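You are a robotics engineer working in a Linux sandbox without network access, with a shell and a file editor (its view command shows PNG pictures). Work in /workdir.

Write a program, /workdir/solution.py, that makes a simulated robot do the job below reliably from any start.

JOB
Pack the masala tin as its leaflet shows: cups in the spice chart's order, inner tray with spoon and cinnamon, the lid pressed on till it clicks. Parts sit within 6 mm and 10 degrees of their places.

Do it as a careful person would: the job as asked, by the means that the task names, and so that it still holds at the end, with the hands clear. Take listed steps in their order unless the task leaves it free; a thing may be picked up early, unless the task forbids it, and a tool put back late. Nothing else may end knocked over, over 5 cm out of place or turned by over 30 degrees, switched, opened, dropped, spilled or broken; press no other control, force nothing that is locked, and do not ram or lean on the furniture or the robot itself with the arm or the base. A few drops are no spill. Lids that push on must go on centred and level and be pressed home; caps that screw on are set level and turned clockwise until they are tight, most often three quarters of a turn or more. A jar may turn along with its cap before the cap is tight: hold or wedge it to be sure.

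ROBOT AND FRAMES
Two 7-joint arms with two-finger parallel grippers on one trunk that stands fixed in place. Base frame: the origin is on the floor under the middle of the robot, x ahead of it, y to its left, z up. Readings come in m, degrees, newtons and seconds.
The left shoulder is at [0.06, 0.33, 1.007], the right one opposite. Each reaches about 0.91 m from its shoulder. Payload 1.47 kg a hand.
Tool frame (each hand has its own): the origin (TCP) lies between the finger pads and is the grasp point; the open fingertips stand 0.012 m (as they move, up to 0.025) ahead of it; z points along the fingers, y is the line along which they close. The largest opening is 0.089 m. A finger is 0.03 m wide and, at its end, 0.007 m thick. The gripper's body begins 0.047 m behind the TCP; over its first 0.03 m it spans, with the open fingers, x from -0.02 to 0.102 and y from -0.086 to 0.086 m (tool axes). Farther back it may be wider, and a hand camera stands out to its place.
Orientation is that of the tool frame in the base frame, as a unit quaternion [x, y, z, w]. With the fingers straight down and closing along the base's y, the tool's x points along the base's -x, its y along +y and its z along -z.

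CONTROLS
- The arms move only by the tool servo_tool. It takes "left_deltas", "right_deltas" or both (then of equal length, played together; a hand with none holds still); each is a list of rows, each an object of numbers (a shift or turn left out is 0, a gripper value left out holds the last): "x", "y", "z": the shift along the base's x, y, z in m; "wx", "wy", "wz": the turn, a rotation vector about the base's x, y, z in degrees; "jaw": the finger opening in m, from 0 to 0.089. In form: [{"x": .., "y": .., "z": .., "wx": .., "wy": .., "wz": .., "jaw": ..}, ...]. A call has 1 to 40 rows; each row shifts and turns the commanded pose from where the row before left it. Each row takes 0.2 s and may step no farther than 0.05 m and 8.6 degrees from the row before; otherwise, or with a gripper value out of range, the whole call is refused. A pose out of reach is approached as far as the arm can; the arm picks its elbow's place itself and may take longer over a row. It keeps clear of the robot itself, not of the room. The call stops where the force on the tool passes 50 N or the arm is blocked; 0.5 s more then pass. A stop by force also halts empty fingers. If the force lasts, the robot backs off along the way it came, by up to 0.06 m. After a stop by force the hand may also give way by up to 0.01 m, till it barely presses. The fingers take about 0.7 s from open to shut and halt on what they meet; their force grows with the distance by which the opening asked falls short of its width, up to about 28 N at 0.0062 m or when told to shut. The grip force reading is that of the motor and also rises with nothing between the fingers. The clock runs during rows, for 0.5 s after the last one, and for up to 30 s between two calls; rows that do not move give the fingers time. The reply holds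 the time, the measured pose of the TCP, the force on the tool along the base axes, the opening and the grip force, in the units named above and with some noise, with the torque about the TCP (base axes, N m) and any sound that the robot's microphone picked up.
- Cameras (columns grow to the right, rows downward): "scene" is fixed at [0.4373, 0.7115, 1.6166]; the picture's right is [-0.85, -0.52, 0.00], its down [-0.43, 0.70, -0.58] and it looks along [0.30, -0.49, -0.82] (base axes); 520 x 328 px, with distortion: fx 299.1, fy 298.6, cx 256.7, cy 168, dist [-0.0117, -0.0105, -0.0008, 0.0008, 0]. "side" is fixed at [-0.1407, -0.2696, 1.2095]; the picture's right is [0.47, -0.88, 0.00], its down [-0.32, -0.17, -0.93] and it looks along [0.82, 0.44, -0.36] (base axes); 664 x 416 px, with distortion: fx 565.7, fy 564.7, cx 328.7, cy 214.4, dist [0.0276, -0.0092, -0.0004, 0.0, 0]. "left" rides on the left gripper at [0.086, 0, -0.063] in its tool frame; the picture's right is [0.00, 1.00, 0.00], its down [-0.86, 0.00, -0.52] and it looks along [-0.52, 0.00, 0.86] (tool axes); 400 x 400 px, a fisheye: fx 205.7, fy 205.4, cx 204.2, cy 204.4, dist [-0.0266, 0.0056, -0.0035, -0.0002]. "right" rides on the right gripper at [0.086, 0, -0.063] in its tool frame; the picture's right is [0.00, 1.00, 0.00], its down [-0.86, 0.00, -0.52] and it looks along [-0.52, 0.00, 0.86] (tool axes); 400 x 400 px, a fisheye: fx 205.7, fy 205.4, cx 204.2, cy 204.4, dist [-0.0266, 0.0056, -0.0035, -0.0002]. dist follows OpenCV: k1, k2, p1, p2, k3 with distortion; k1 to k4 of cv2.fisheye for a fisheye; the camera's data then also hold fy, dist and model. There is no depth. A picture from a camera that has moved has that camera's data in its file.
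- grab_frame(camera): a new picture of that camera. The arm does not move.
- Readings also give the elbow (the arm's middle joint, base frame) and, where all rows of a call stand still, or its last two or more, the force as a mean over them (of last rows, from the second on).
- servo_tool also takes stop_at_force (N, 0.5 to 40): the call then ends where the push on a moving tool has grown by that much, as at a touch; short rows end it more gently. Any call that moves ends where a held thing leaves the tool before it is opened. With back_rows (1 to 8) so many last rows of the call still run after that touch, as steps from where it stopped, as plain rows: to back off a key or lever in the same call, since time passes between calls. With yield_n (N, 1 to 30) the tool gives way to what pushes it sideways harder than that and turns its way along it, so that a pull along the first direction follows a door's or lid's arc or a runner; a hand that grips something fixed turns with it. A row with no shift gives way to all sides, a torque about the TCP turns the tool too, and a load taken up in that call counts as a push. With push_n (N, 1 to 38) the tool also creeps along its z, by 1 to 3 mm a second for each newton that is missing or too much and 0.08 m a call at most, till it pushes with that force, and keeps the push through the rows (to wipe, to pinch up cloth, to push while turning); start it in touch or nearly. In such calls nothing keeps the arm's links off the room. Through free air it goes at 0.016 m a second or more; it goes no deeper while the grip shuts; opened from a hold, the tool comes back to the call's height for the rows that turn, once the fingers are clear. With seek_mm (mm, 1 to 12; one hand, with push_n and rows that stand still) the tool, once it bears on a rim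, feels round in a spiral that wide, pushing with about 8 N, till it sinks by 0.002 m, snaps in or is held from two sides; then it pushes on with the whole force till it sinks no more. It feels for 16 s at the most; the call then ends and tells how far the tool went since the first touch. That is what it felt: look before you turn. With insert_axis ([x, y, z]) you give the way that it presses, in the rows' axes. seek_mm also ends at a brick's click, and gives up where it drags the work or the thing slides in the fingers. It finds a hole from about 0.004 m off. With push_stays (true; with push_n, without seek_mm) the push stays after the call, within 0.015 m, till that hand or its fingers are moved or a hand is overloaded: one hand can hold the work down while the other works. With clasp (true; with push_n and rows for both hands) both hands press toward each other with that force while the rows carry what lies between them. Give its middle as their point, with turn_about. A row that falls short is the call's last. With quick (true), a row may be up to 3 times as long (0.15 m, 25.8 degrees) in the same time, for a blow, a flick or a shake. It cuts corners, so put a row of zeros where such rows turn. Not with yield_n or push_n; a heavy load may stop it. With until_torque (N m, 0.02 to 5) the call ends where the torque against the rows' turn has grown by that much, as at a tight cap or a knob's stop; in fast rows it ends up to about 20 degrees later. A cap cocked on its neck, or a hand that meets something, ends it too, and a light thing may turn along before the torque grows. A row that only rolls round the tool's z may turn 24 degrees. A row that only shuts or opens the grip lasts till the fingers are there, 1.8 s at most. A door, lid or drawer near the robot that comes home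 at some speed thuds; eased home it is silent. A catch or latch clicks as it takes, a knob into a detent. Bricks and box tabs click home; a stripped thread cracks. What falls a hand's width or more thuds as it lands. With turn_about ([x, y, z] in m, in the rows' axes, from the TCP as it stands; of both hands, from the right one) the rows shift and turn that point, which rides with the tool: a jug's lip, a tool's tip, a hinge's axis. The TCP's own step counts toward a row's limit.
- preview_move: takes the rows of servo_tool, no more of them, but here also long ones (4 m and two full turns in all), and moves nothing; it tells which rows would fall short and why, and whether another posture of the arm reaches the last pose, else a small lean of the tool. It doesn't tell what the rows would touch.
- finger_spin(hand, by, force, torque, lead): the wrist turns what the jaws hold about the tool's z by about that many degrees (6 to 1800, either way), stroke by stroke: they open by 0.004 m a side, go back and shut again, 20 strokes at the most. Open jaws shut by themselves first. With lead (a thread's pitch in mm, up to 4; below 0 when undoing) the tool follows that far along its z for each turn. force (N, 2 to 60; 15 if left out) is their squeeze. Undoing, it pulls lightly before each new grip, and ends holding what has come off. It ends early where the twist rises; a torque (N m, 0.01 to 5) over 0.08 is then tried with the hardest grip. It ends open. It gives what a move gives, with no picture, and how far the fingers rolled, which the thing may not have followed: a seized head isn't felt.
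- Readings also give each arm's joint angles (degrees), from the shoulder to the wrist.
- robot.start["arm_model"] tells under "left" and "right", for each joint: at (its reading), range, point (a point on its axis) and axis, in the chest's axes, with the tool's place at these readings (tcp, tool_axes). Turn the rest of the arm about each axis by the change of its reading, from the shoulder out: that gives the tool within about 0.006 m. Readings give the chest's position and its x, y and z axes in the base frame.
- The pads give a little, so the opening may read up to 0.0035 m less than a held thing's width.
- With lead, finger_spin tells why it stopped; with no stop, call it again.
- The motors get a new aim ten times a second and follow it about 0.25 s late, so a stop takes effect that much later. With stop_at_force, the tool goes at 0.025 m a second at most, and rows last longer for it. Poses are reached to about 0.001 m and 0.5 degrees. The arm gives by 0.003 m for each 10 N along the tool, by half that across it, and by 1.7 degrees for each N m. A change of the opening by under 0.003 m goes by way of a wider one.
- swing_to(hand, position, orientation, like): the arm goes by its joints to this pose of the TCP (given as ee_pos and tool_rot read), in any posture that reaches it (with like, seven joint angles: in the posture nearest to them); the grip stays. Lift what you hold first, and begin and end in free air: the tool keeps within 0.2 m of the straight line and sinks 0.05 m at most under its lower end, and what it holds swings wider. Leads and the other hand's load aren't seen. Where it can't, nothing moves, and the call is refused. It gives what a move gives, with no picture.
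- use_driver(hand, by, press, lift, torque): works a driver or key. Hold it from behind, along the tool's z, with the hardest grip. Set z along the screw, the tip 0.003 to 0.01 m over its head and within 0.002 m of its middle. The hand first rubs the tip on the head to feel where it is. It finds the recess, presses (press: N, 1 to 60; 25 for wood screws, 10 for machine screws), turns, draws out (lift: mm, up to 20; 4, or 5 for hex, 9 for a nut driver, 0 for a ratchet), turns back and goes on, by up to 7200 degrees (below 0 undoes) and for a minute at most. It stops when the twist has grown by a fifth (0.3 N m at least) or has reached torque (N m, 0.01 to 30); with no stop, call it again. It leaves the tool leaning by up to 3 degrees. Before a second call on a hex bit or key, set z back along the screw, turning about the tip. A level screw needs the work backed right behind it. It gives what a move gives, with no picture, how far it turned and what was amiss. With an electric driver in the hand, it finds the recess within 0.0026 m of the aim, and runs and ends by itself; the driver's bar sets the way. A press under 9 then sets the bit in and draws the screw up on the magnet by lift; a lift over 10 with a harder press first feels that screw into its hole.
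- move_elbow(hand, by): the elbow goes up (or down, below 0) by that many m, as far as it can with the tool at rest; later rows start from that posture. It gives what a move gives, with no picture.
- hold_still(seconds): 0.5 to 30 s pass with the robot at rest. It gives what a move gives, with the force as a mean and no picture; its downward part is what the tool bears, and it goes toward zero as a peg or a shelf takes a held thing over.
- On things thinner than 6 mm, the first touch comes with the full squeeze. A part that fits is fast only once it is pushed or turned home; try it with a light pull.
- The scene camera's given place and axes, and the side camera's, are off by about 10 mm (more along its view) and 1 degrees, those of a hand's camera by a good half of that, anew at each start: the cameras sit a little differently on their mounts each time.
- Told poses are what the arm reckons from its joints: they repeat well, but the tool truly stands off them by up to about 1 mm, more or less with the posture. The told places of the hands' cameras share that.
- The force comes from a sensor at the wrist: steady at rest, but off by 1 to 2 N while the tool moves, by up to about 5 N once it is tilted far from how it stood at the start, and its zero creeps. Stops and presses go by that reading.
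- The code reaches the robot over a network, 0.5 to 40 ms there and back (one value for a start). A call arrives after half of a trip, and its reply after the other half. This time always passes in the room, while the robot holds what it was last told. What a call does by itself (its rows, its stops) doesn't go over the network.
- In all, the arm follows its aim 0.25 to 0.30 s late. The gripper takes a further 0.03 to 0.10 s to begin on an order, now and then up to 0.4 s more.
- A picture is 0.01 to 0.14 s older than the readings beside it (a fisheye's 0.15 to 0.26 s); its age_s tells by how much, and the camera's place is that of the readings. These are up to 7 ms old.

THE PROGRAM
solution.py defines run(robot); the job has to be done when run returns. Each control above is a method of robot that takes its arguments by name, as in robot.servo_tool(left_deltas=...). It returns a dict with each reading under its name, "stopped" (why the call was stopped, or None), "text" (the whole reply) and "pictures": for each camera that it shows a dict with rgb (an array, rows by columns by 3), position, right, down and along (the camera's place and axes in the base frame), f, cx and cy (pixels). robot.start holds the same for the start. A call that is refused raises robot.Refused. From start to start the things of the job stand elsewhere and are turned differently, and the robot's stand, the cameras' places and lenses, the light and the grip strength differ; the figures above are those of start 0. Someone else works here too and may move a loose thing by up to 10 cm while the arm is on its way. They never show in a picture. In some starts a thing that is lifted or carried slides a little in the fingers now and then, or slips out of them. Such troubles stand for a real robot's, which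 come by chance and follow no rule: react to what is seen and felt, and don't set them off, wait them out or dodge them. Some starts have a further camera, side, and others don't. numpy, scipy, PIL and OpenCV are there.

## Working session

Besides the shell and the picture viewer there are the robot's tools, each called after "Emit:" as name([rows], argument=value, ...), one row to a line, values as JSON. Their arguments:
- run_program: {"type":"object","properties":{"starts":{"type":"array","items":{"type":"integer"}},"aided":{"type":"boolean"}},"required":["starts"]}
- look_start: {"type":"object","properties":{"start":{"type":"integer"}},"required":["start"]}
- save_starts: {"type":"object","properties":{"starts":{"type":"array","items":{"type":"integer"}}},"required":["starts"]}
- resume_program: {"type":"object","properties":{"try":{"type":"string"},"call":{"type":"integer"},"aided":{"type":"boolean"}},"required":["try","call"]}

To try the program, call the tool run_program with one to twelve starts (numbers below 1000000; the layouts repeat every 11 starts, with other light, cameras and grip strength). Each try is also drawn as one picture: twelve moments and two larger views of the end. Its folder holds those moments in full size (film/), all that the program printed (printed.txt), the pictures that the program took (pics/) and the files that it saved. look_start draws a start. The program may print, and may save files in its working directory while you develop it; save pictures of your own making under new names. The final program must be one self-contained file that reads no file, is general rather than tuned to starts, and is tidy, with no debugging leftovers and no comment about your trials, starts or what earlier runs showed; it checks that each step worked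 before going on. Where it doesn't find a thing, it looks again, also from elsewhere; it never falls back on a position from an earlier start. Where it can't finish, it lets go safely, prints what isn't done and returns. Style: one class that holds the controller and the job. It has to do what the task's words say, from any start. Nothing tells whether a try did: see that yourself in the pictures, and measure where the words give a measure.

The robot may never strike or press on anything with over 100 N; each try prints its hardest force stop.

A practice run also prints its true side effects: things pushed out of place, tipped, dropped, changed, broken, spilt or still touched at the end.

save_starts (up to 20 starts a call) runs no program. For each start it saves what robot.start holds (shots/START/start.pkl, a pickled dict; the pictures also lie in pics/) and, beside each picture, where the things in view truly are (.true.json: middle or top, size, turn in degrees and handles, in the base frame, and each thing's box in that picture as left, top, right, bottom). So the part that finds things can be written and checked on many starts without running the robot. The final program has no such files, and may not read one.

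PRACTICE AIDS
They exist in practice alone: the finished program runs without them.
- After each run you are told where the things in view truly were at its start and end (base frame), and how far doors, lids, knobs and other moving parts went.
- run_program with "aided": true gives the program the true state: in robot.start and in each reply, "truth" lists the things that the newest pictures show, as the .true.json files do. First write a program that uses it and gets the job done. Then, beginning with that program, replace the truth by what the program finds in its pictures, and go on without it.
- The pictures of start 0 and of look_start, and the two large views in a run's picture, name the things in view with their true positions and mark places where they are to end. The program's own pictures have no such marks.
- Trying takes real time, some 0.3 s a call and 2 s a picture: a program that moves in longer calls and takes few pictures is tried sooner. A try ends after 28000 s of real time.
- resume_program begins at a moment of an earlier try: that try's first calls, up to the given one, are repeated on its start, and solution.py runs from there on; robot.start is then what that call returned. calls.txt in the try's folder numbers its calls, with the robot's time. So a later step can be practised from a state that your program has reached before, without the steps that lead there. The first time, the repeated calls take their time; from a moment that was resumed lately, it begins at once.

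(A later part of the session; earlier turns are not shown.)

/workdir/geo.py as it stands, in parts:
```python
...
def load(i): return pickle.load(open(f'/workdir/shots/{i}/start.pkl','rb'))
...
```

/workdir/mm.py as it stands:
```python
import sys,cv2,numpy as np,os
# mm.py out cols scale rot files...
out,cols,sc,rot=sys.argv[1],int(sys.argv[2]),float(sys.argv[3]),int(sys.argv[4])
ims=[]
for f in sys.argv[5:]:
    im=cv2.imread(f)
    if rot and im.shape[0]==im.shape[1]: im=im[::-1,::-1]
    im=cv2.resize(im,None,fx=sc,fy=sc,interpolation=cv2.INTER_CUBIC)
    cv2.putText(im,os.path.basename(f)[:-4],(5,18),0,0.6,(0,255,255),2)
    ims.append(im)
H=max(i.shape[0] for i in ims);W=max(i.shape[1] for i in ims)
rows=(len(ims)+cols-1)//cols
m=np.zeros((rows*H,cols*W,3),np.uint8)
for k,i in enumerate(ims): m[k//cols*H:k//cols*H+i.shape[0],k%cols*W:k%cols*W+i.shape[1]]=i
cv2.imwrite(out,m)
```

View /workdir/v/a.png

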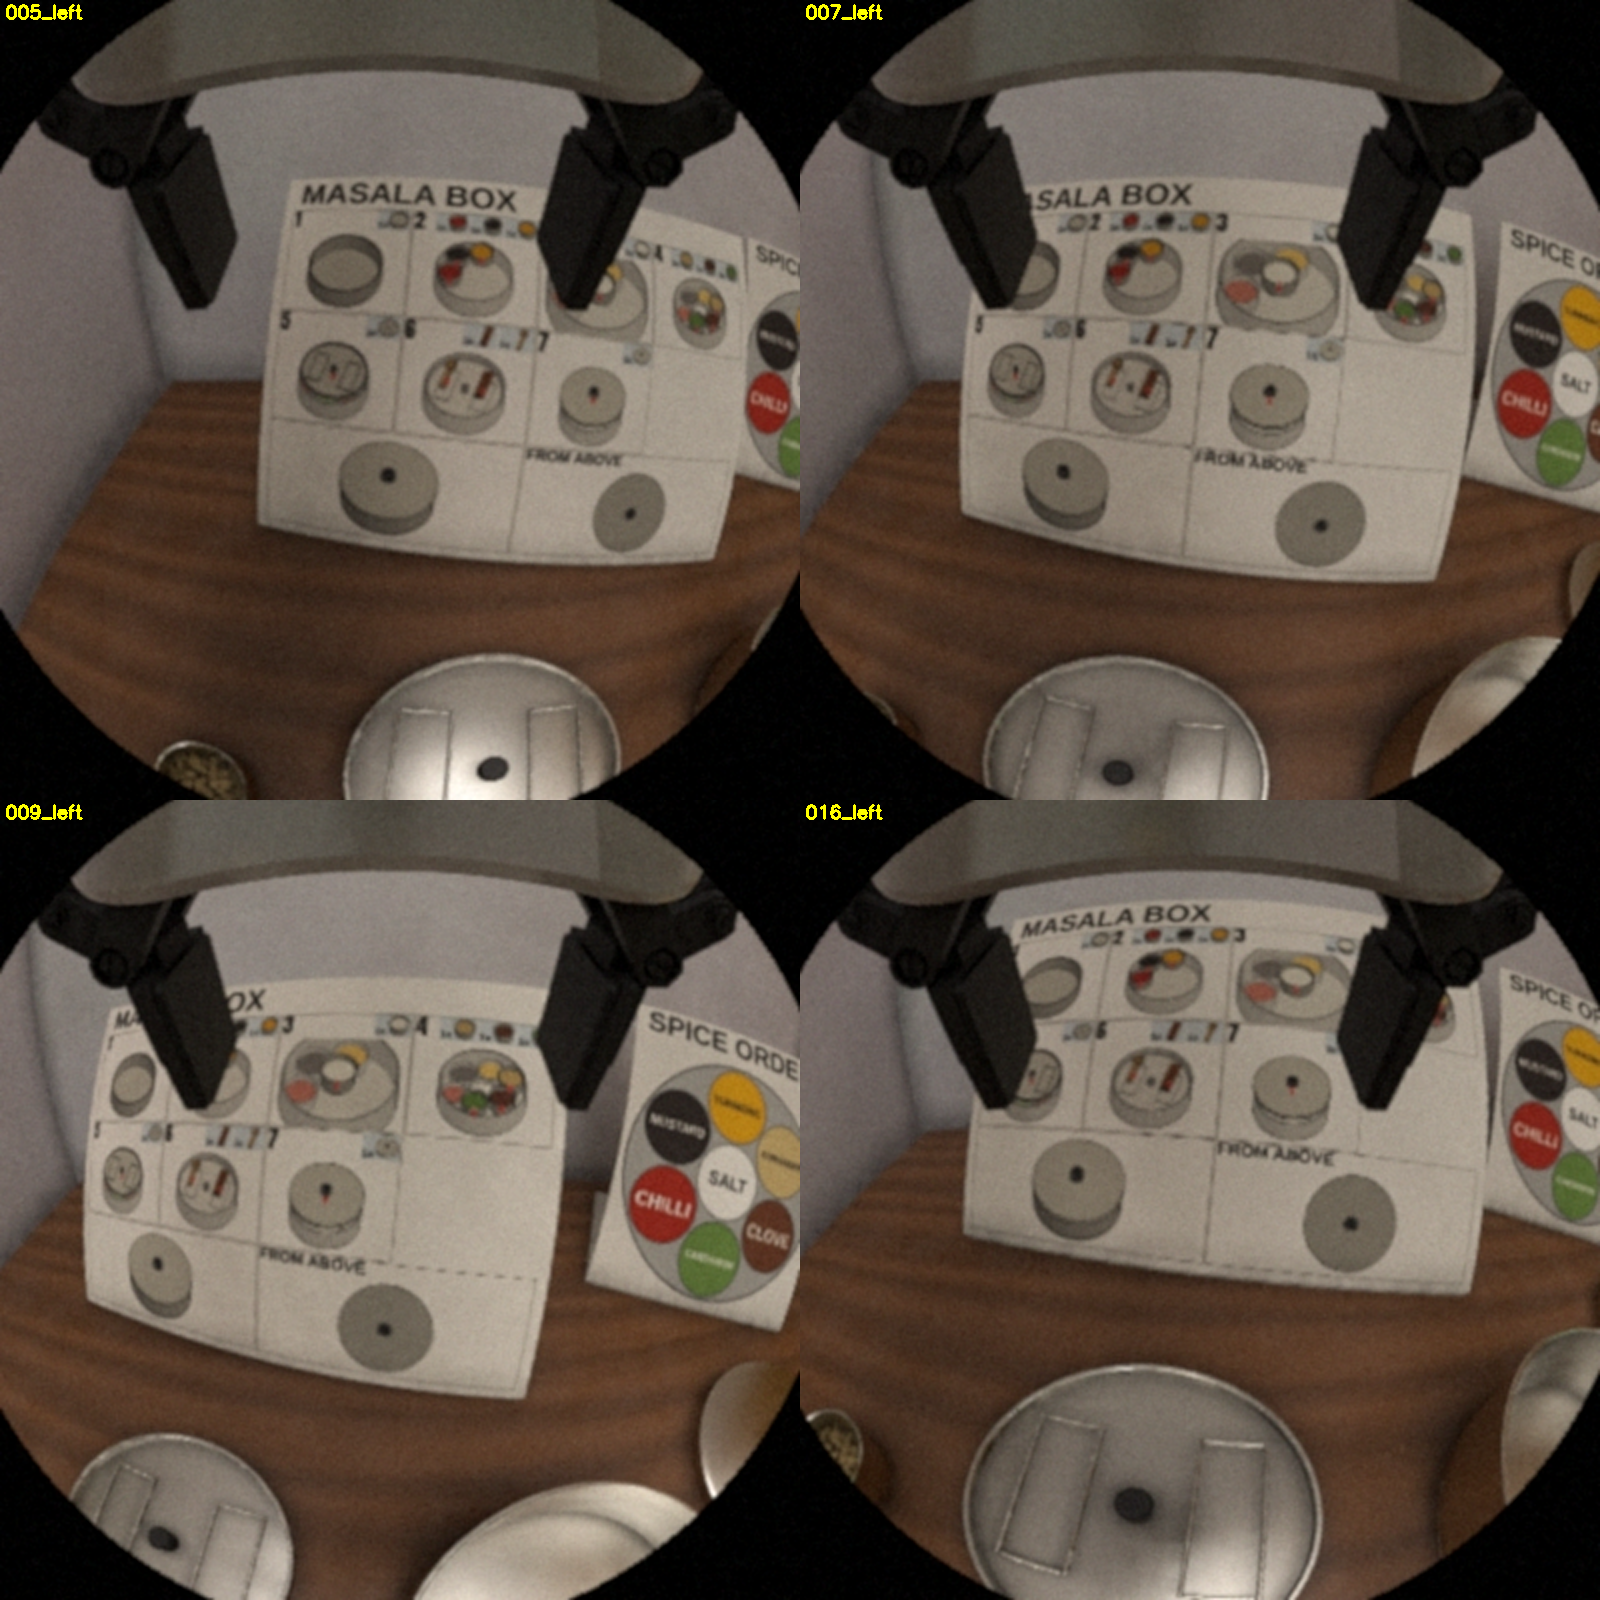

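View /workdir/v/b.png

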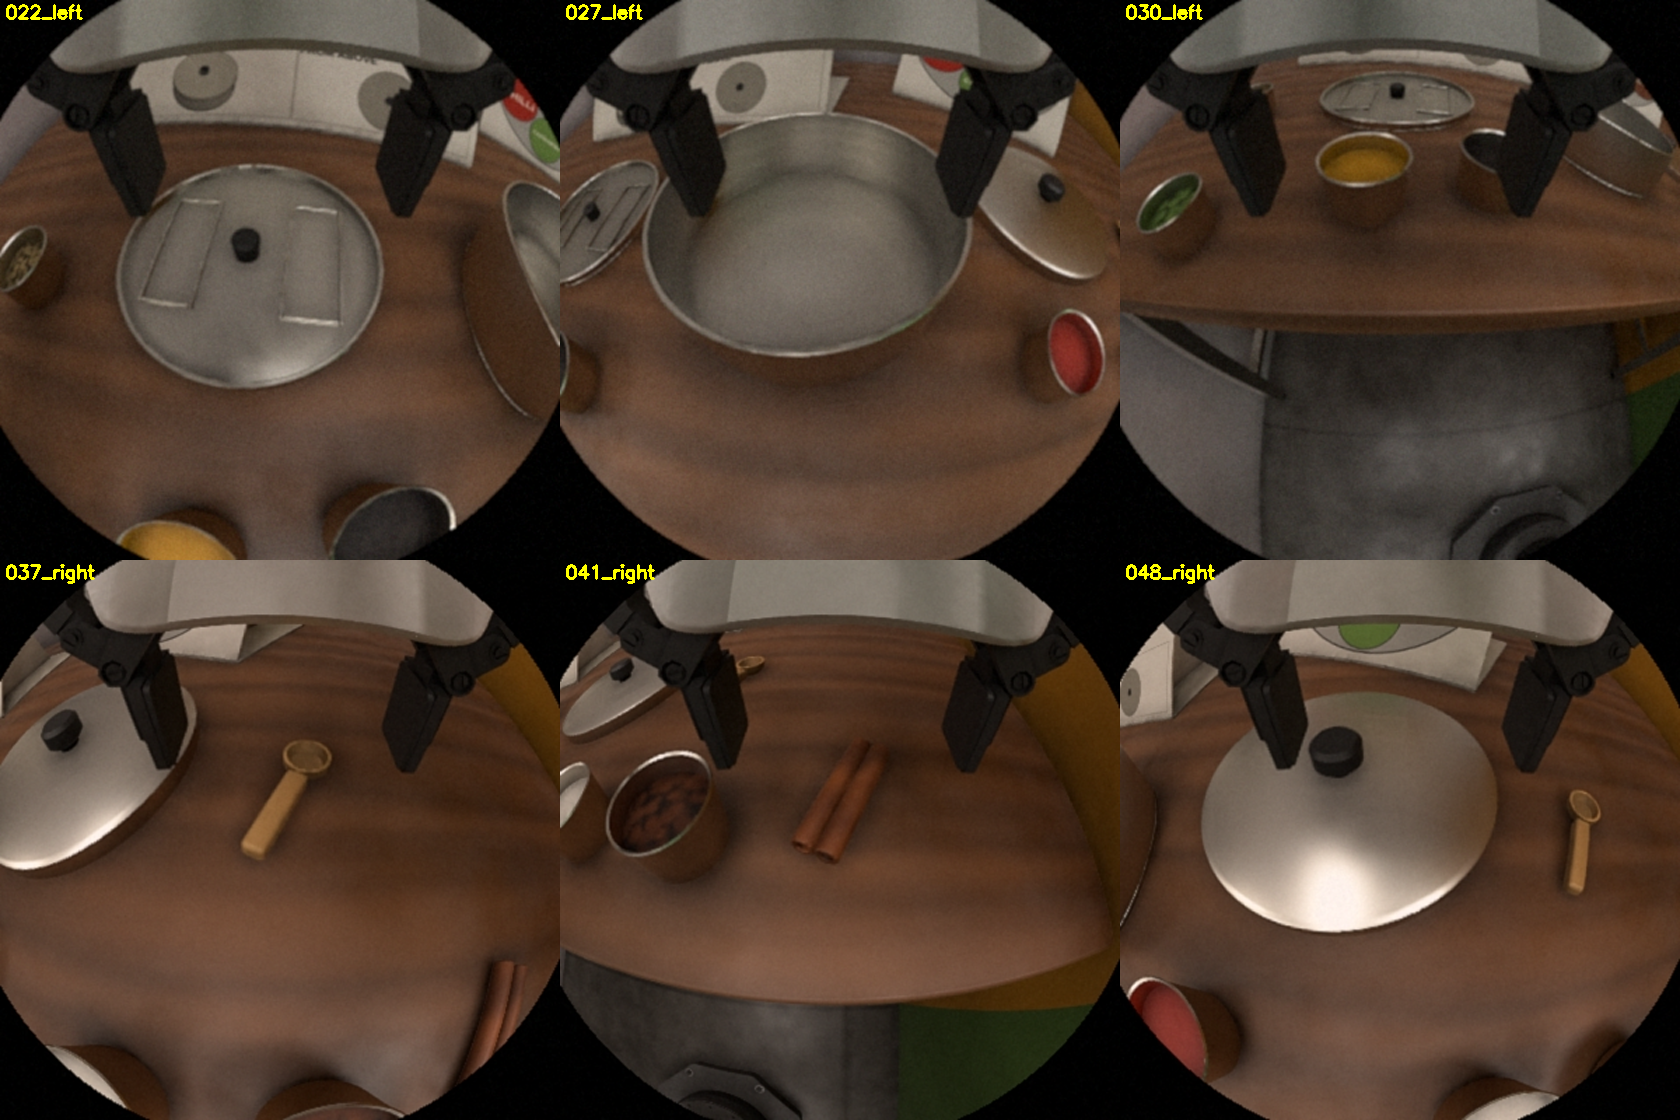

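```bash
cd /workdir; cat > kin.py <<'E'
import numpy as np
from scipy.spatial.transform import Rotation as Rot
def tool(yaw,tilt):
    "fingers down, camera toward yaw, fingers leaning toward yaw by tilt"
    return (Rot.from_euler('z',yaw,degrees=True)*Rot.from_euler('y',-tilt,degrees=True)*Rot.from_quat([1,0,0,0])).as_matrix()
class Arm:
    def __init__(s,start,h):
        m=start['arm_model'][h]; C=np.array(start['chest axes']).T; c=np.array(start['chest position'])
        s.at=np.array(m['at']); s.rng=np.array(m['range'])
        s.pt=np.array(m['point'])@C.T+c; s.ax=np.array(m['axis'])@C.T; s.ax/=np.linalg.norm(s.ax,axis=1)[:,None]
        s.tcp=C@np.array(m['tcp'])+c; s.R=C@np.array(m['tool_axes']).T
    def fk(s,q):
        R=np.eye(3);t=np.zeros(3);P=[];A=[]
        Rs=Rot.from_rotvec(s.ax*np.radians(q-s.at)[:,None]).as_matrix()
        for i in range(7):
            P.append(R@s.pt[i]+t);A.append(R@s.ax[i])
            t=t+R@(s.pt[i]-Rs[i]@s.pt[i]);R=R@Rs[i]
        return R@s.tcp+t,R@s.R,np.array(P),np.array(A)
    def ik(s,p,R,q0,n=100):
        q=np.array(q0,float)
        for _ in range(n):
            x,Rx,P,A=s.fk(q)
            e=np.r_[p-x,0.3*Rot.from_matrix(R@Rx.T).as_rotvec()]
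            if np.linalg.norm(e)<1e-4: return q,0
            J=np.vstack([np.cross(A,x-P).T,0.3*A.T])
            dq=J.T@np.linalg.solve(J@J.T+1e-4*np.eye(6),e)
            dq*=min(1,0.3/np.abs(dq).max())
            q=np.clip(q+np.degrees(dq),s.rng[:,0]+2,s.rng[:,1]-2)
        return q,np.linalg.norm(e)
E
python3 -c "
from kin import *; from geo import *
np.set_printoptions(precision=3,suppress=True,linewidth=150)
for i in (0,1,2,3,4,5,6,7,8,9,10,11,12):
  s=load(i); print(i,s['left_ee_pos'],s['left_tool_rot'],s['left_joint angles'],s['right_ee_pos'],s['right_joint angles'],s['chest position'])
s=load(0)
for h in ('left','right'):
  a=Arm(s,h)
  for q in ([0,0,0,90,0,90,0],[0,30,0,100,0,70,0],[0,30,0,100,0,50,0],[20,30,0,100,0,50,0],[0,80,0,15,0,80,0]):
    x,R,P,A=a.fk(np.array(q,float)); print(h,q,x,R[:,0],R[:,2],P[3],P[5])
  for yaw,t in ((0,0),(0,20),(90,0),(-90,0),(0,80)):
    print(h,yaw,t,a.ik(np.array([0.65,0.33 if h=='left' else -0.33,0.9]),tool(yaw,t),[0,30,0,100,0,50,0]))
"
```

```text
0 [0.3995, 0.2336, 1.0646] [0.0, 1.0, 0.001, -0.002] [33.1, -25.2, -13.7, 124.5, -6.0, 80.4, -158.3] [0.4309, -0.1698, 0.9984] [69.9, -18.7, -41.5, 125.6, -13.3, 69.2, -145.3] [0.0001, 0.0001, 1.0071]
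1 [0.4045, 0.2253, 1.03] [0.0, 1.0, 0.0, 0.0] [71.6, -34.1, -43.0, 128.1, -22.9, 79.1, -141.5] [0.3631, -0.147, 1.0848] [59.1, -26.2, -21.5, 120.7, -9.4, 84.0, -139.3] [-0.0001, -0.0004, 1.007]
2 [0.4077, 0.2187, 1.0482] [0.002, 1.0, -0.001, 0.001] [37.3, -23.4, -16.1, 125.4, -6.4, 77.1, -156.3] [0.5066, -0.2259, 0.9863] [16.7, -2.7, -3.5, 116.8, -0.2, 65.8, -166.6] [0.0002, -0.0001, 1.0071]
3 [0.4414, 0.1408, 1.014] [0.0, 1.0, -0.001, 0.001] [60.8, -11.9, -31.7, 119.9, -6.5, 70.3, -148.1] [0.4169, -0.2011, 1.0876] [62.1, -23.8, -33.4, 116.0, -12.9, 84.4, -147.7] [0.0001, -0.0, 1.007]
4 [0.4279, 0.1763, 1.047] [0.0, 1.0, 0.0, 0.0] [39.5, -16.1, -14.6, 119.8, -4.2, 75.9, -153.6] [0.4136, -0.2092, 1.0492] [54.9, -24.2, -29.6, 123.5, -12.0, 78.1, -149.9] [-0.0, 0.0002, 1.007]
5 [0.4372, 0.1493, 1.0302] [0.004, 1.0, 0.002, 0.001] [40.2, -12.0, -13.2, 118.9, -3.1, 72.9, -152.3] [0.4288, -0.1747, 1.0643] [56.2, -17.9, -28.4, 116.8, -8.5, 79.1, -149.4] [0.0, -0.0001, 1.007]
6 [0.4338, 0.1619, 1.0219] [0.0, 1.0, 0.0, 0.001] [39.5, -13.7, -13.8, 121.8, -3.4, 71.5, -152.8] [0.4298, -0.1716, 1.0088] [64.5, -18.2, -36.7, 124.7, -11.4, 70.4, -146.9] [0.0001, -0.0, 1.007]
7 [0.4093, 0.2156, 1.0915] [0.0, 1.0, -0.001, 0.0] [41.4, -22.8, -18.4, 117.6, -7.0, 84.1, -155.0] [0.4321, -0.166, 1.0021] [82.8, -22.8, -51.6, 124.4, -18.7, 71.2, -140.2] [-0.0001, 0.0001, 1.0069]
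8 [0.4061, 0.2216, 1.037] [0.001, 1.0, 0.0, 0.0] [73.5, -34.0, -43.7, 126.5, -23.1, 80.3, -140.8] [0.4156, -0.2033, 1.0693] [61.0, -24.5, -33.2, 119.6, -13.3, 81.5, -147.8] [0.0, -0.0, 1.007]
9 [0.4339, 0.1603, 1.0734] [0.001, 1.0, 0.0, 0.0] [39.1, -13.7, -12.9, 113.4, -3.1, 80.0, -152.9] [0.4378, -0.1495, 1.0136] [83.3, -18.9, -51.1, 120.7, -15.4, 72.1, -141.4] [-0.0001, -0.0001, 1.0069]
10 [0.4566, 0.2274, 1.0086] [0.001, 1.0, -0.001, 0.0] [77.7, -24.3, -54.5, 122.9, -20.4, 72.9, -148.1] [0.4214, -0.1919, 1.083] [59.9, -21.5, -31.6, 115.6, -11.2, 83.0, -148.5] [0.0001, -0.0002, 1.0069]
11 [0.3947, 0.2412, 1.0647] [0.0, 1.0, 0.0, 0.0] [57.8, -32.0, -32.4, 125.0, -16.7, 83.1, -148.5] [0.4275, -0.1775, 0.9994] [70.4, -20.8, -42.3, 126.6, -14.8, 69.7, -144.7] [-0.0, -0.0, 1.0072]
12 [0.4854, 0.2235, 0.9907] [-0.001, 1.0, 0.0, 0.0] [94.8, -25.9, -70.4, 119.3, -25.7, 71.8, -145.0] [0.4474, -0.1179, 1.0448] [40.0, -7.4, -10.5, 112.1, -1.4, 75.2, -150.1] [-0.0, 0.0001, 1.007]
left [0, 0, 0, 90, 0, 90, 0] [0.531 0.33  1.131] [ 1.    -0.001 -0.   ] [-0.  0. -1.] [0.113 0.33  1.3  ] [0.455 0.33  1.378]
left [0, 30, 0, 100, 0, 70, 0] [0.551 0.33  0.816] [ 0.94  -0.001 -0.342] [-0.342  0.    -0.94 ] [0.252 0.33  1.235] [0.564 0.33  1.074]
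left [0, 30, 0, 100, 0, 50, 0] [0.64  0.33  0.827] [ 1.    -0.001 -0.   ] [-0.  0. -1.] [0.252 0.33  1.235] [0.564 0.33  1.074]
left [20, 30, 0, 100, 0, 50, 0] [0.605 0.131 0.827] [ 0.939 -0.343 -0.   ] [-0.  0. -1.] [0.241 0.264 1.235] [0.534 0.157 1.074]
left [0, 80, 0, 15, 0, 80, 0] [0.803 0.33  0.814] [ 0.996 -0.001  0.087] [ 0.087 -0.    -0.996] [0.358 0.33  1.006] [0.706 0.33  1.054]
left 0 0 (array([-0.013, 26.332, -0.011, 92.906,  0.008, 60.75 ,  0.009]), 0)
left 0 20 (array([ -0.012,  15.094,  -0.01 , 116.68 ,   0.003,  28.22 ,   0.014]), 0)
left 90 0 (array([ 13.009,  27.191, -15.923,  92.771,   8.23 ,  61.182,  84.818]), 0)
left -90 0 (array([-13.042,  27.178,  15.899,  92.786,  -8.209,  61.177, -84.809]), 0)
left 0 80 (array([  0.039,  38.939,  -0.059, 135.782,   0.023, -74.728,   0.042]), 0)
right [0, 0, 0, 90, 0, 90, 0] [ 0.531 -0.33   1.131] [ 1. -0. -0.] [-0. -0. -1.] [ 0.112 -0.33   1.3  ] [ 0.455 -0.33   1.378]
right [0, 30, 0, 100, 0, 70, 0] [ 0.551 -0.33   0.816] [ 0.94  -0.    -0.342] [-0.342  0.    -0.94 ] [ 0.252 -0.33   1.235] [ 0.564 -0.33   1.074]
right [0, 30, 0, 100, 0, 50, 0] [ 0.64  -0.33   0.827] [ 1. -0. -0.] [-0. -0. -1.] [ 0.252 -0.33   1.235] [ 0.564 -0.33   1.074]
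right [20, 30, 0, 100, 0, 50, 0] [ 0.605 -0.132  0.827] [ 0.94   0.342 -0.   ] [-0. -0. -1.] [ 0.24  -0.264  1.235] [ 0.534 -0.158  1.074]
right [0, 80, 0, 15, 0, 80, 0] [ 0.803 -0.33   0.814] [ 0.996 -0.     0.087] [ 0.087 -0.    -0.996] [ 0.358 -0.33   1.006] [ 0.706 -0.33   1.054]
right 0 0 (array([ 0.008, 26.351,  0.009, 92.879,  0.002, 60.75 , -0.008]), 0)
right 0 20 (array([  0.   ,  15.108,   0.014, 116.671,   0.009,  28.205,  -0.013]), 0)
right 90 0 (array([-13.016,  27.238,  15.924,  92.7  ,  -8.233,  61.198, -84.818]), 0)
right -90 0 (array([ 13.043,  27.212, -15.903,  92.738,   8.229,  61.184,  84.817]), 0)
right 0 80 (array([ -0.045,  38.984,   0.055, 135.742,  -0.016, -74.742,  -0.024]), 0)
```

View /workdir/runs/002_start0/film.png

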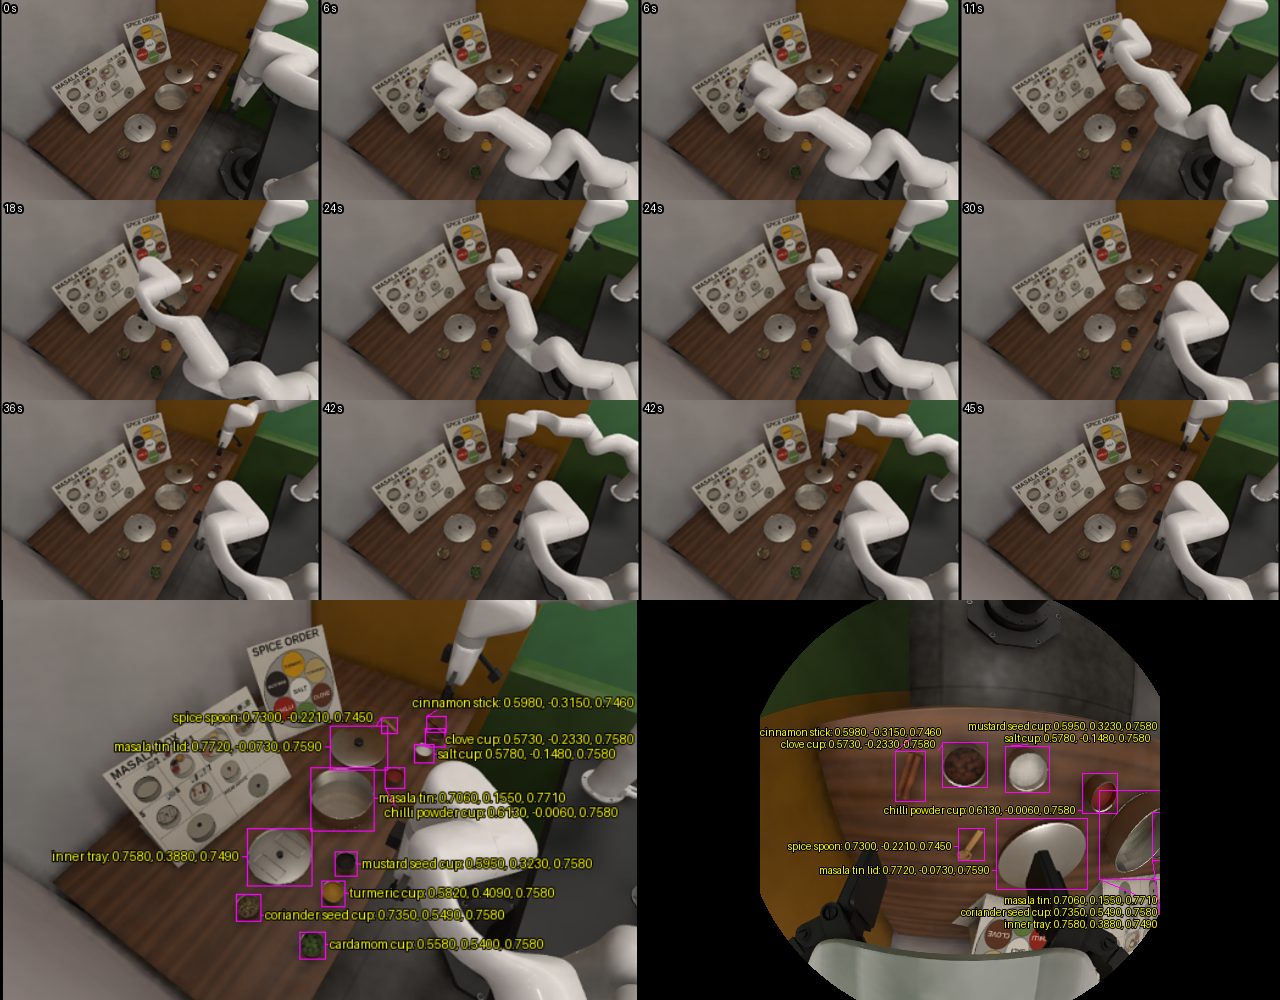

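```bash
cd /workdir; (cat kin.py; cat <<'E'
import pickle
def run(robot):
    st=robot.start
    arms={h:Arm(st,h) for h in ('left','right')}
    last=[st]; shots=[]
    def go(h,p,R,jaw=None):
        s=last[0]
        p0,R0=np.array(s[h+'_ee_pos']),Rot.from_quat(s[h+'_tool_rot'])
        d=np.array(p)-p0;w=(Rot.from_matrix(R)*R0.inv()).as_rotvec(degrees=True)
        n=int(max(1,np.ceil(np.linalg.norm(d)/0.04),np.ceil(np.linalg.norm(w)/8)))
        row=dict(zip(('x','y','z','wx','wy','wz'),map(float,np.r_[d,w]/n)))
        if jaw is not None: row['jaw']=jaw
        r=robot.servo_tool(**{h+'_deltas':[row]*n+[{}]*3})
        last[0]=r
        print(h,p,r[h+'_ee_pos'],r[h+'_tool_rot'],r['stopped'],r[h+'_joint angles'],r[h+'_finger_gap'])
        return r
    def swing(h,p,R):
        q,e=arms[h].ik(np.array(p),R,[0,30,0,100,0,50,0])
        r=robot.swing_to(hand=h,position=list(p),orientation=Rot.from_matrix(R).as_quat().tolist(),like=q.tolist())
        last[0]=r
        print('swing',h,p,r['t'],r[h+'_ee_pos'],r['stopped'],r[h+'_joint angles'])
    def shot(c,name):
        r=robot.grab_frame(camera=c); shots.append((name,c,r['pictures'][c],{k:v for k,v in last[0].items() if k not in('pictures','text')}))
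    swing('left',[0.55,0.3,1.0],tool(0,10))
    swing('right',[0.55,-0.25,1.0],tool(0,10))
    shot('left','home');shot('right','home')
    go('left',[0.8,0.33,0.95],tool(0,80))
    for y,z in ((0.48,0.90),(0.38,0.90),(0.28,0.90),(0.19,0.90),(0.38,0.85),(0.48,0.85)):
        x=0.887+(y-0.13)*0.173+(z-0.74)*0.52-0.05
        go('left',[min(x,0.93),y,z],tool(-8,85)); shot('left','leaf')
    go('left',[0.8,0.33,0.95],tool(0,80))
    for z in (0.90,0.84,0.80):
        go('left',[0.73,0.388,z],tool(0,25)); shot('left','tray')
    go('left',[0.70,0.388,0.9],tool(0,25))
    for z in (0.92,0.86):
        go('left',[0.68,0.155,z],tool(0,25)); shot('left','tin')
    go('left',[0.70,0.155,0.84],tool(0,0)); shot('left','tin')
    go('left',[0.582,0.409,0.88],tool(0,0)); shot('left','cup')
    go('left',[0.582,0.409,0.81],tool(0,0)); shot('left','cup')
    go('left',[0.57,0.409,0.81],tool(0,25)); shot('left','cup')
    go('left',[0.55,0.05,0.98],tool(90,0))
    go('right',[0.55,-0.2,0.95],tool(45,45))
    go('right',[0.55,-0.04,0.93],tool(90,90))
    for j in (0.089,0.064,0.055,0.02,0.0):
        go('left',[0.55,0.05,0.98],tool(90,0),j); shot('right','grip'); shot('left','own')
    go('left',[0.55,0.10,0.98],tool(0,0),0.055)
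    shot('right','gripside')
    go('right',[0.55,-0.2,0.95],tool(45,45))
    go('left',[0.5,0.3,1.0],tool(0,0),0.089)
    go('right',[0.71,-0.225,0.88],tool(10,25)); shot('right','spoon')
    go('right',[0.71,-0.225,0.79],tool(10,25)); shot('right','spoon')
    go('right',[0.58,-0.315,0.82],tool(0,25))
    go('right',[0.58,-0.315,0.80],tool(0,25)); shot('right','cin')
    go('right',[0.74,-0.085,0.88],tool(20,25)); shot('right','lid')
    go('right',[0.75,-0.08,0.81],tool(20,25)); shot('right','lid')
    go('right',[0.55,-0.25,1.0],tool(0,10))
    pickle.dump(shots,open('shots.pkl','wb'))
E
) > solution.py
```

```text
(no output)
```

Emit:
run_program(starts=[0])

```text
start 0: the program ran to its end; ended at 86 s after 71 calls; force stops 0; side effects: none; picture: runs/003_start0/film.png
truly, at the start (base frame, m): masala tin middle [0.706, 0.155, 0.771], turned -97.0 degrees; salt cup middle [0.578, -0.148, 0.758], turned -80.0 degrees; turmeric cup middle [0.582, 0.409, 0.758], turned -75.0 degrees; mustard seed cup middle [0.595, 0.323, 0.758], turned -72.0 degrees; chilli powder cup middle [0.613, -0.006, 0.758], turned -87.0 degrees; cardamom cup middle [0.558, 0.54, 0.758], turned -63.0 degrees; clove cup middle [0.573, -0.233, 0.758], turned -73.0 degrees; coriander seed cup middle [0.735, 0.549, 0.758], turned -84.0 degrees; inner tray middle [0.758, 0.388, 0.749], turned -97.0 degrees; spice spoon middle [0.73, -0.221, 0.745], turned -116.0 degrees; cinnamon stick middle [0.598, -0.315, 0.746], turned -114.0 degrees; masala tin lid middle [0.772, -0.073, 0.759], turned -91.0 degrees
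truly, at the end (base frame, m): masala tin middle [0.659, 0.307, 0.777], turned -108.0 degrees; salt cup middle [0.578, -0.148, 0.758], turned -80.0 degrees; turmeric cup middle [0.582, 0.409, 0.758], turned -75.0 degrees; mustard seed cup middle [0.542, 0.347, 0.758], turned -76.0 degrees; chilli powder cup middle [0.613, -0.006, 0.758], turned -87.0 degrees; cardamom cup middle [0.558, 0.54, 0.758], turned -63.0 degrees; clove cup middle [0.573, -0.233, 0.758], turned -73.0 degrees; coriander seed cup middle [0.735, 0.549, 0.758], turned -84.0 degrees; inner tray middle [0.775, 0.417, 0.749], turned -103.0 degrees; spice spoon middle [0.73, -0.221, 0.745], turned -116.0 degrees; cinnamon stick middle [0.598, -0.315, 0.746], turned -114.0 degrees; masala tin lid middle [0.772, -0.073, 0.759], turned -91.0 degrees
e [19.1, 17.2, -22.6, 134.6, 54.7, 8.1, -53.8] 0.0892
left [0.55, 0.05, 0.98] [0.549, 0.0493, 0.9789] [0.708, 0.706, 0.001, 0.0] None [82.4, 36.7, -71.0, 90.3, 35.0, 78.4, 97.5] 0.0889
right [0.55, -0.2, 0.95] [0.5501, -0.1999, 0.9502] [0.854, 0.355, 0.352, -0.146] None [42.3, -7.8, -29.9, 139.5, 67.8, 20.8, -93.2] 0.0889
right [0.55, -0.04, 0.93] [0.5498, -0.0398, 0.9303] [0.499, 0.496, 0.503, -0.501] None [30.9, 33.9, -29.1, 116.3, 104.5, 99.8, -144.5] 0.0889
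left [0.55, 0.05, 0.98] [0.5503, 0.0501, 0.9797] [0.705, 0.709, -0.002, -0.001] None [81.5, 36.8, -70.6, 89.6, 35.3, 79.2, 97.8] 0.0889
left [0.55, 0.05, 0.98] [0.5502, 0.0501, 0.9798] [0.708, 0.706, 0.001, 0.0] None [82.1, 36.7, -70.9, 90.0, 35.0, 78.6, 97.5] 0.064
left [0.55, 0.05, 0.98] [0.5502, 0.0501, 0.9798] [0.708, 0.706, 0.002, -0.001] None [82.1, 36.7, -70.9, 90.0, 35.0, 78.6, 97.5] 0.0549
left [0.55, 0.05, 0.98] [0.5497, 0.0495, 0.981] [0.705, 0.709, -0.003, -0.002] None [81.6, 36.7, -70.6, 89.5, 35.2, 79.3, 97.9] 0.02
left [0.55, 0.05, 0.98] [0.5495, 0.0499, 0.9799] [0.708, 0.706, 0.0, 0.004] None [82.5, 36.3, -71.0, 90.7, 35.0, 78.0, 97.4] 0.0
left [0.55, 0.1, 0.98] [0.5502, 0.1004, 0.9797] [1.0, -0.001, 0.0, -0.001] None [74.4, 22.5, -58.4, 97.5, 20.1, 71.4, 11.3] 0.0551
right [0.55, -0.2, 0.95] [0.5493, -0.1999, 0.95] [0.854, 0.354, 0.352, -0.149] None [43.6, -8.0, -31.3, 139.6, 67.6, 21.0, -93.1] 0.0889
left [0.5, 0.3, 1.0] [0.4993, 0.3002, 1.0001] [1.0, 0.0, 0.002, 0.001] None [74.5, -17.4, -64.0, 118.6, -16.6, 69.8, 17.4] 0.0889
right [0.71, -0.225, 0.88] [0.7103, -0.2256, 0.8803] [0.973, 0.087, 0.215, -0.018] None [46.7, 35.3, -42.7, 102.3, 43.9, 30.9, -29.9] 0.0889
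right [0.71, -0.225, 0.79] [0.7099, -0.2249, 0.7901] [0.973, 0.084, 0.216, -0.019] None [40.6, 43.8, -33.3, 101.9, 55.1, 22.1, -38.4] 0.0889
right [0.58, -0.315, 0.82] [0.5799, -0.3142, 0.8201] [0.976, 0.003, 0.217, 0.0] None [50.0, 20.4, -42.1, 134.0, 56.3, 9.9, -41.7] 0.0889
right [0.58, -0.315, 0.8] [0.5804, -0.3159, 0.8001] [0.976, -0.001, 0.216, 0.001] None [44.3, 23.1, -35.5, 132.5, 63.2, 8.2, -47.4] 0.0889
right [0.74, -0.085, 0.88] [0.7391, -0.0844, 0.8803] [0.962, 0.169, 0.211, -0.037] None [48.0, 45.6, -37.8, 83.6, 40.9, 37.7, -23.2] 0.0889
right [0.75, -0.08, 0.81] [0.7508, -0.0799, 0.8102] [0.962, 0.169, 0.212, -0.038] None [44.8, 53.9, -33.7, 80.3, 45.9, 32.4, -26.1] 0.0889
right [0.55, -0.25, 1.0] [0.5497, -0.25, 0.9999] [0.996, 0.001, 0.089, 0.0] None [85.3, -11.6, -71.1, 117.8, -16.1, 56.9, 21.3] 0.0889
```

```bash
cd /workdir/runs/003_start0; head -22 printed.txt; ls; python3 - <<'E'
import pickle,cv2
S=pickle.load(open('shots.pkl','rb'))
for i,(n,c,p,r) in enumerate(S): cv2.imwrite(f'/workdir/v/s{i:02d}_{n}.png',p['rgb'][:,:,::-1])
E
cd /workdir/v; ls s[0-9]*; python3 ../mm.py a.png 3 1.4 0 s0[2-7]_leaf.png
```

```text
swing left [0.55, 0.3, 1.0] 4.0 [0.5496, 0.2998, 1.0] None [7.6, -4.5, -3.7, 119.3, -1.2, 55.2, 4.6]
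swing right [0.55, -0.25, 1.0] 7.8 [0.5508, -0.2503, 1.0001] None [19.7, -3.0, -9.6, 117.5, -2.6, 55.9, 11.3]
left [0.8, 0.33, 0.95] [0.8003, 0.3307, 0.9509] [0.767, 0.0, 0.641, -0.002] None [7.0, 45.5, -9.9, 104.7, -1.3, -49.6, 7.6] 0.0889
left [0.93, 0.48, 0.9] [0.9296, 0.4798, 0.8994] [0.734, -0.051, 0.676, 0.048] None [-34.0, 102.3, 92.4, 46.8, -31.0, -5.5, -69.1] 0.0889
left [0.93, 0.38, 0.9] [0.93, 0.3803, 0.8999] [0.734, -0.051, 0.676, 0.048] None [-28.2, 96.7, 78.0, 53.1, -23.9, -19.2, -61.5] 0.0889
left [0.93, 0.28, 0.9] [0.9301, 0.2803, 0.9002] [0.737, -0.051, 0.673, 0.046] None [-16.0, 92.8, 69.3, 49.8, -12.5, -27.0, -61.0] 0.0889
left [0.93, 0.19, 0.9] [0.9299, 0.1899, 0.8995] [0.737, -0.052, 0.673, 0.048] None [4.4, 96.1, 67.1, 26.4, -5.7, -23.4, -62.3] 0.0889
left [0.93, 0.38, 0.85] [0.9309, 0.2238, 0.8926] [0.737, -0.048, 0.672, 0.045] stopped in row 3 (left hand): the arm was blocked (forearm on something outside); the commanded pose is now the measured one [-3.7, 94.8, 66.2, 36.7, -9.1, -26.5, -59.3] 0.0889
left [0.93, 0.48, 0.85] [0.9313, 0.3792, 0.8672] [0.739, -0.046, 0.671, 0.045] stopped in row 6 (left hand): the arm was blocked (hand on something outside); the commanded pose is now the measured one [-24.2, 101.5, 78.4, 44.2, -37.1, -17.3, -49.9] 0.0889
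left [0.8, 0.33, 0.95] [0.7996, 0.329, 0.9499] [0.767, -0.001, 0.642, 0.0] None [-35.9, 61.7, 56.4, 103.5, 9.0, -52.4, -52.3] 0.0889
left [0.73, 0.388, 0.9] [0.7309, 0.3873, 0.9006] [0.976, 0.0, 0.217, -0.002] None [24.3, 32.6, -34.2, 98.6, 35.5, 32.1, -28.4] 0.0889
left [0.73, 0.388, 0.84] [0.7292, 0.3885, 0.8397] [0.976, 0.001, 0.218, 0.001] None [21.4, 37.9, -29.7, 100.0, 43.1, 25.9, -34.7] 0.0889
left [0.73, 0.388, 0.8] [0.736, 0.3822, 0.8176] [0.973, 0.001, 0.23, 0.014] None [18.0, 40.3, -24.9, 98.8, 46.9, 22.7, -38.2] 0.0889
left [0.7, 0.388, 0.9] [0.6943, 0.3934, 0.8821] [0.979, 0.0, 0.204, -0.014] None [27.5, 28.9, -36.2, 107.4, 34.5, 28.4, -29.4] 0.0889
left [0.68, 0.155, 0.92] [0.6803, 0.1552, 0.9211] [0.976, -0.002, 0.217, 0.0] None [56.9, 28.6, -44.3, 105.2, 22.1, 30.8, 3.4] 0.0889
left [0.68, 0.155, 0.86] [0.6798, 0.1547, 0.8594] [0.977, 0.003, 0.215, -0.001] None [52.7, 33.9, -38.4, 107.2, 26.7, 23.7, 1.3] 0.0889
left [0.7, 0.155, 0.84] [0.7005, 0.1551, 0.8396] [1.0, -0.002, -0.001, 0.002] None [35.4, 50.7, -32.6, 69.9, 27.2, 66.8, 1.7] 0.0889
left [0.582, 0.409, 0.88] [0.5814, 0.4088, 0.8795] [1.0, -0.001, 0.0, 0.0] None [33.1, 22.5, -46.0, 110.7, 19.7, 54.9, -22.3] 0.0889
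left [0.582, 0.409, 0.81] [0.5823, 0.4086, 0.812] [1.0, -0.002, 0.001, 0.004] None [28.4, 29.3, -40.3, 113.1, 26.4, 46.9, -27.0] 0.0897
left [0.57, 0.409, 0.81] [0.5699, 0.4096, 0.8095] [0.977, 0.003, 0.214, -0.003] None [19.1, 17.2, -22.6, 134.6, 54.7, 8.1, -53.8] 0.0892
left [0.55, 0.05, 0.98] [0.549, 0.0493, 0.9789] [0.708, 0.706, 0.001, 0.0] None [82.4, 36.7, -71.0, 90.3, 35.0, 78.4, 97.5] 0.0889
right [0.55, -0.2, 0.95] [0.5501, -0.1999, 0.9502] [0.854, 0.355, 0.352, -0.146] None [42.3, -7.8, -29.9, 139.5, 67.8, 20.8, -93.2] 0.0889
calls.txt
film
film.png
pics
printed.txt
shots.pkl
solution.py
s00_home.png
s01_home.png
s02_leaf.png
s03_leaf.png
s04_leaf.png
s05_leaf.png
s06_leaf.png
s07_leaf.png
s08_tray.png
s09_tray.png
s10_tray.png
s11_tin.png
s12_tin.png
s13_tin.png
s14_cup.png
s15_cup.png
s16_cup.png
s17_grip.png
s18_own.png
s19_grip.png
s20_own.png
s21_grip.png
s22_own.png
s23_grip.png
s24_own.png
s25_grip.png
s26_own.png
s27_gripside.png
s28_spoon.png
s29_spoon.png
s30_cin.png
s31_lid.png
s32_lid.png
```

View /workdir/v/a.png

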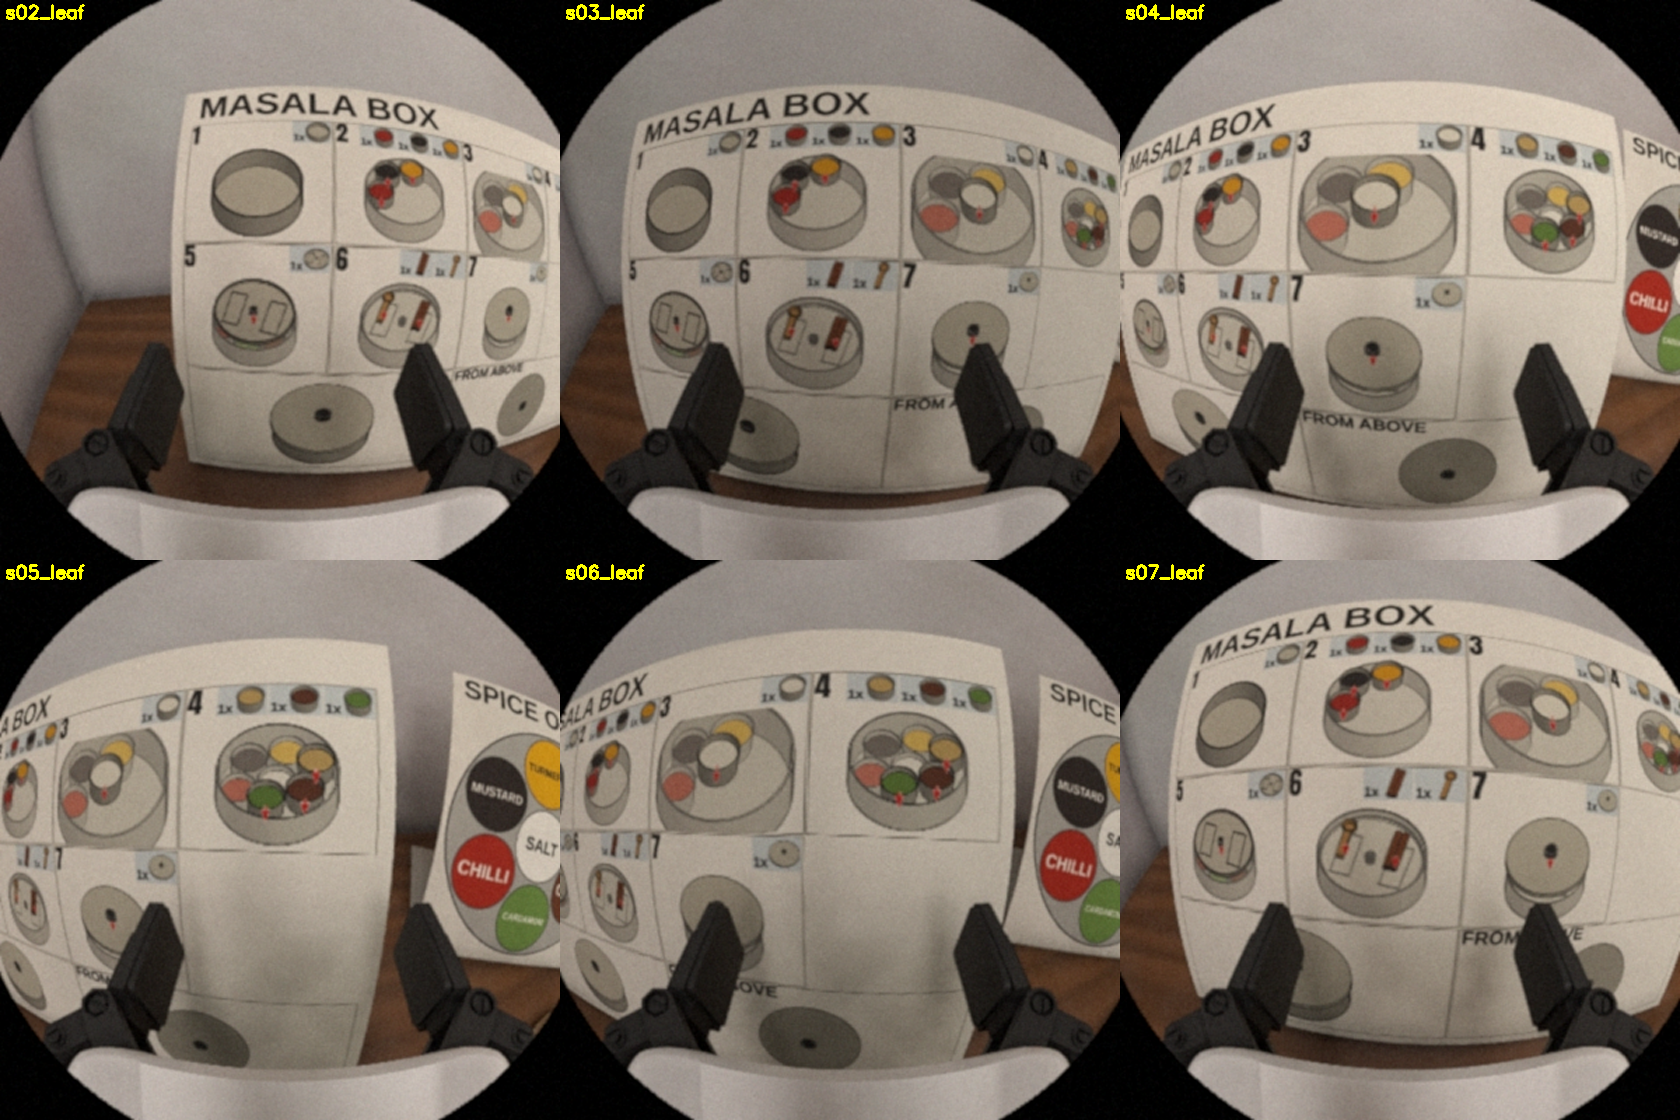

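```bash
cd /workdir/v; python3 ../mm.py a.png 3 1.4 0 s17_grip.png s21_grip.png s25_grip.png s27_gripside.png s22_own.png s26_own.png;  python3 ../mm.py b.png 3 1.4 0 s09_tray.png s15_cup.png s16_cup.png s29_spoon.png s30_cin.png s32_lid.png
python3 - <<'E'
import cv2,numpy as np
a=cv2.imread('s07_leaf.png')[150:265,0:200]; b=cv2.imread('s02_leaf.png')[170:270,135:335]
m=np.vstack([cv2.resize(x,None,fx=6,fy=6,interpolation=cv2.INTER_LANCZOS4) for x in (a,b)])
cv2.imwrite('c.png',m)
E
```

```text
(no output)
```

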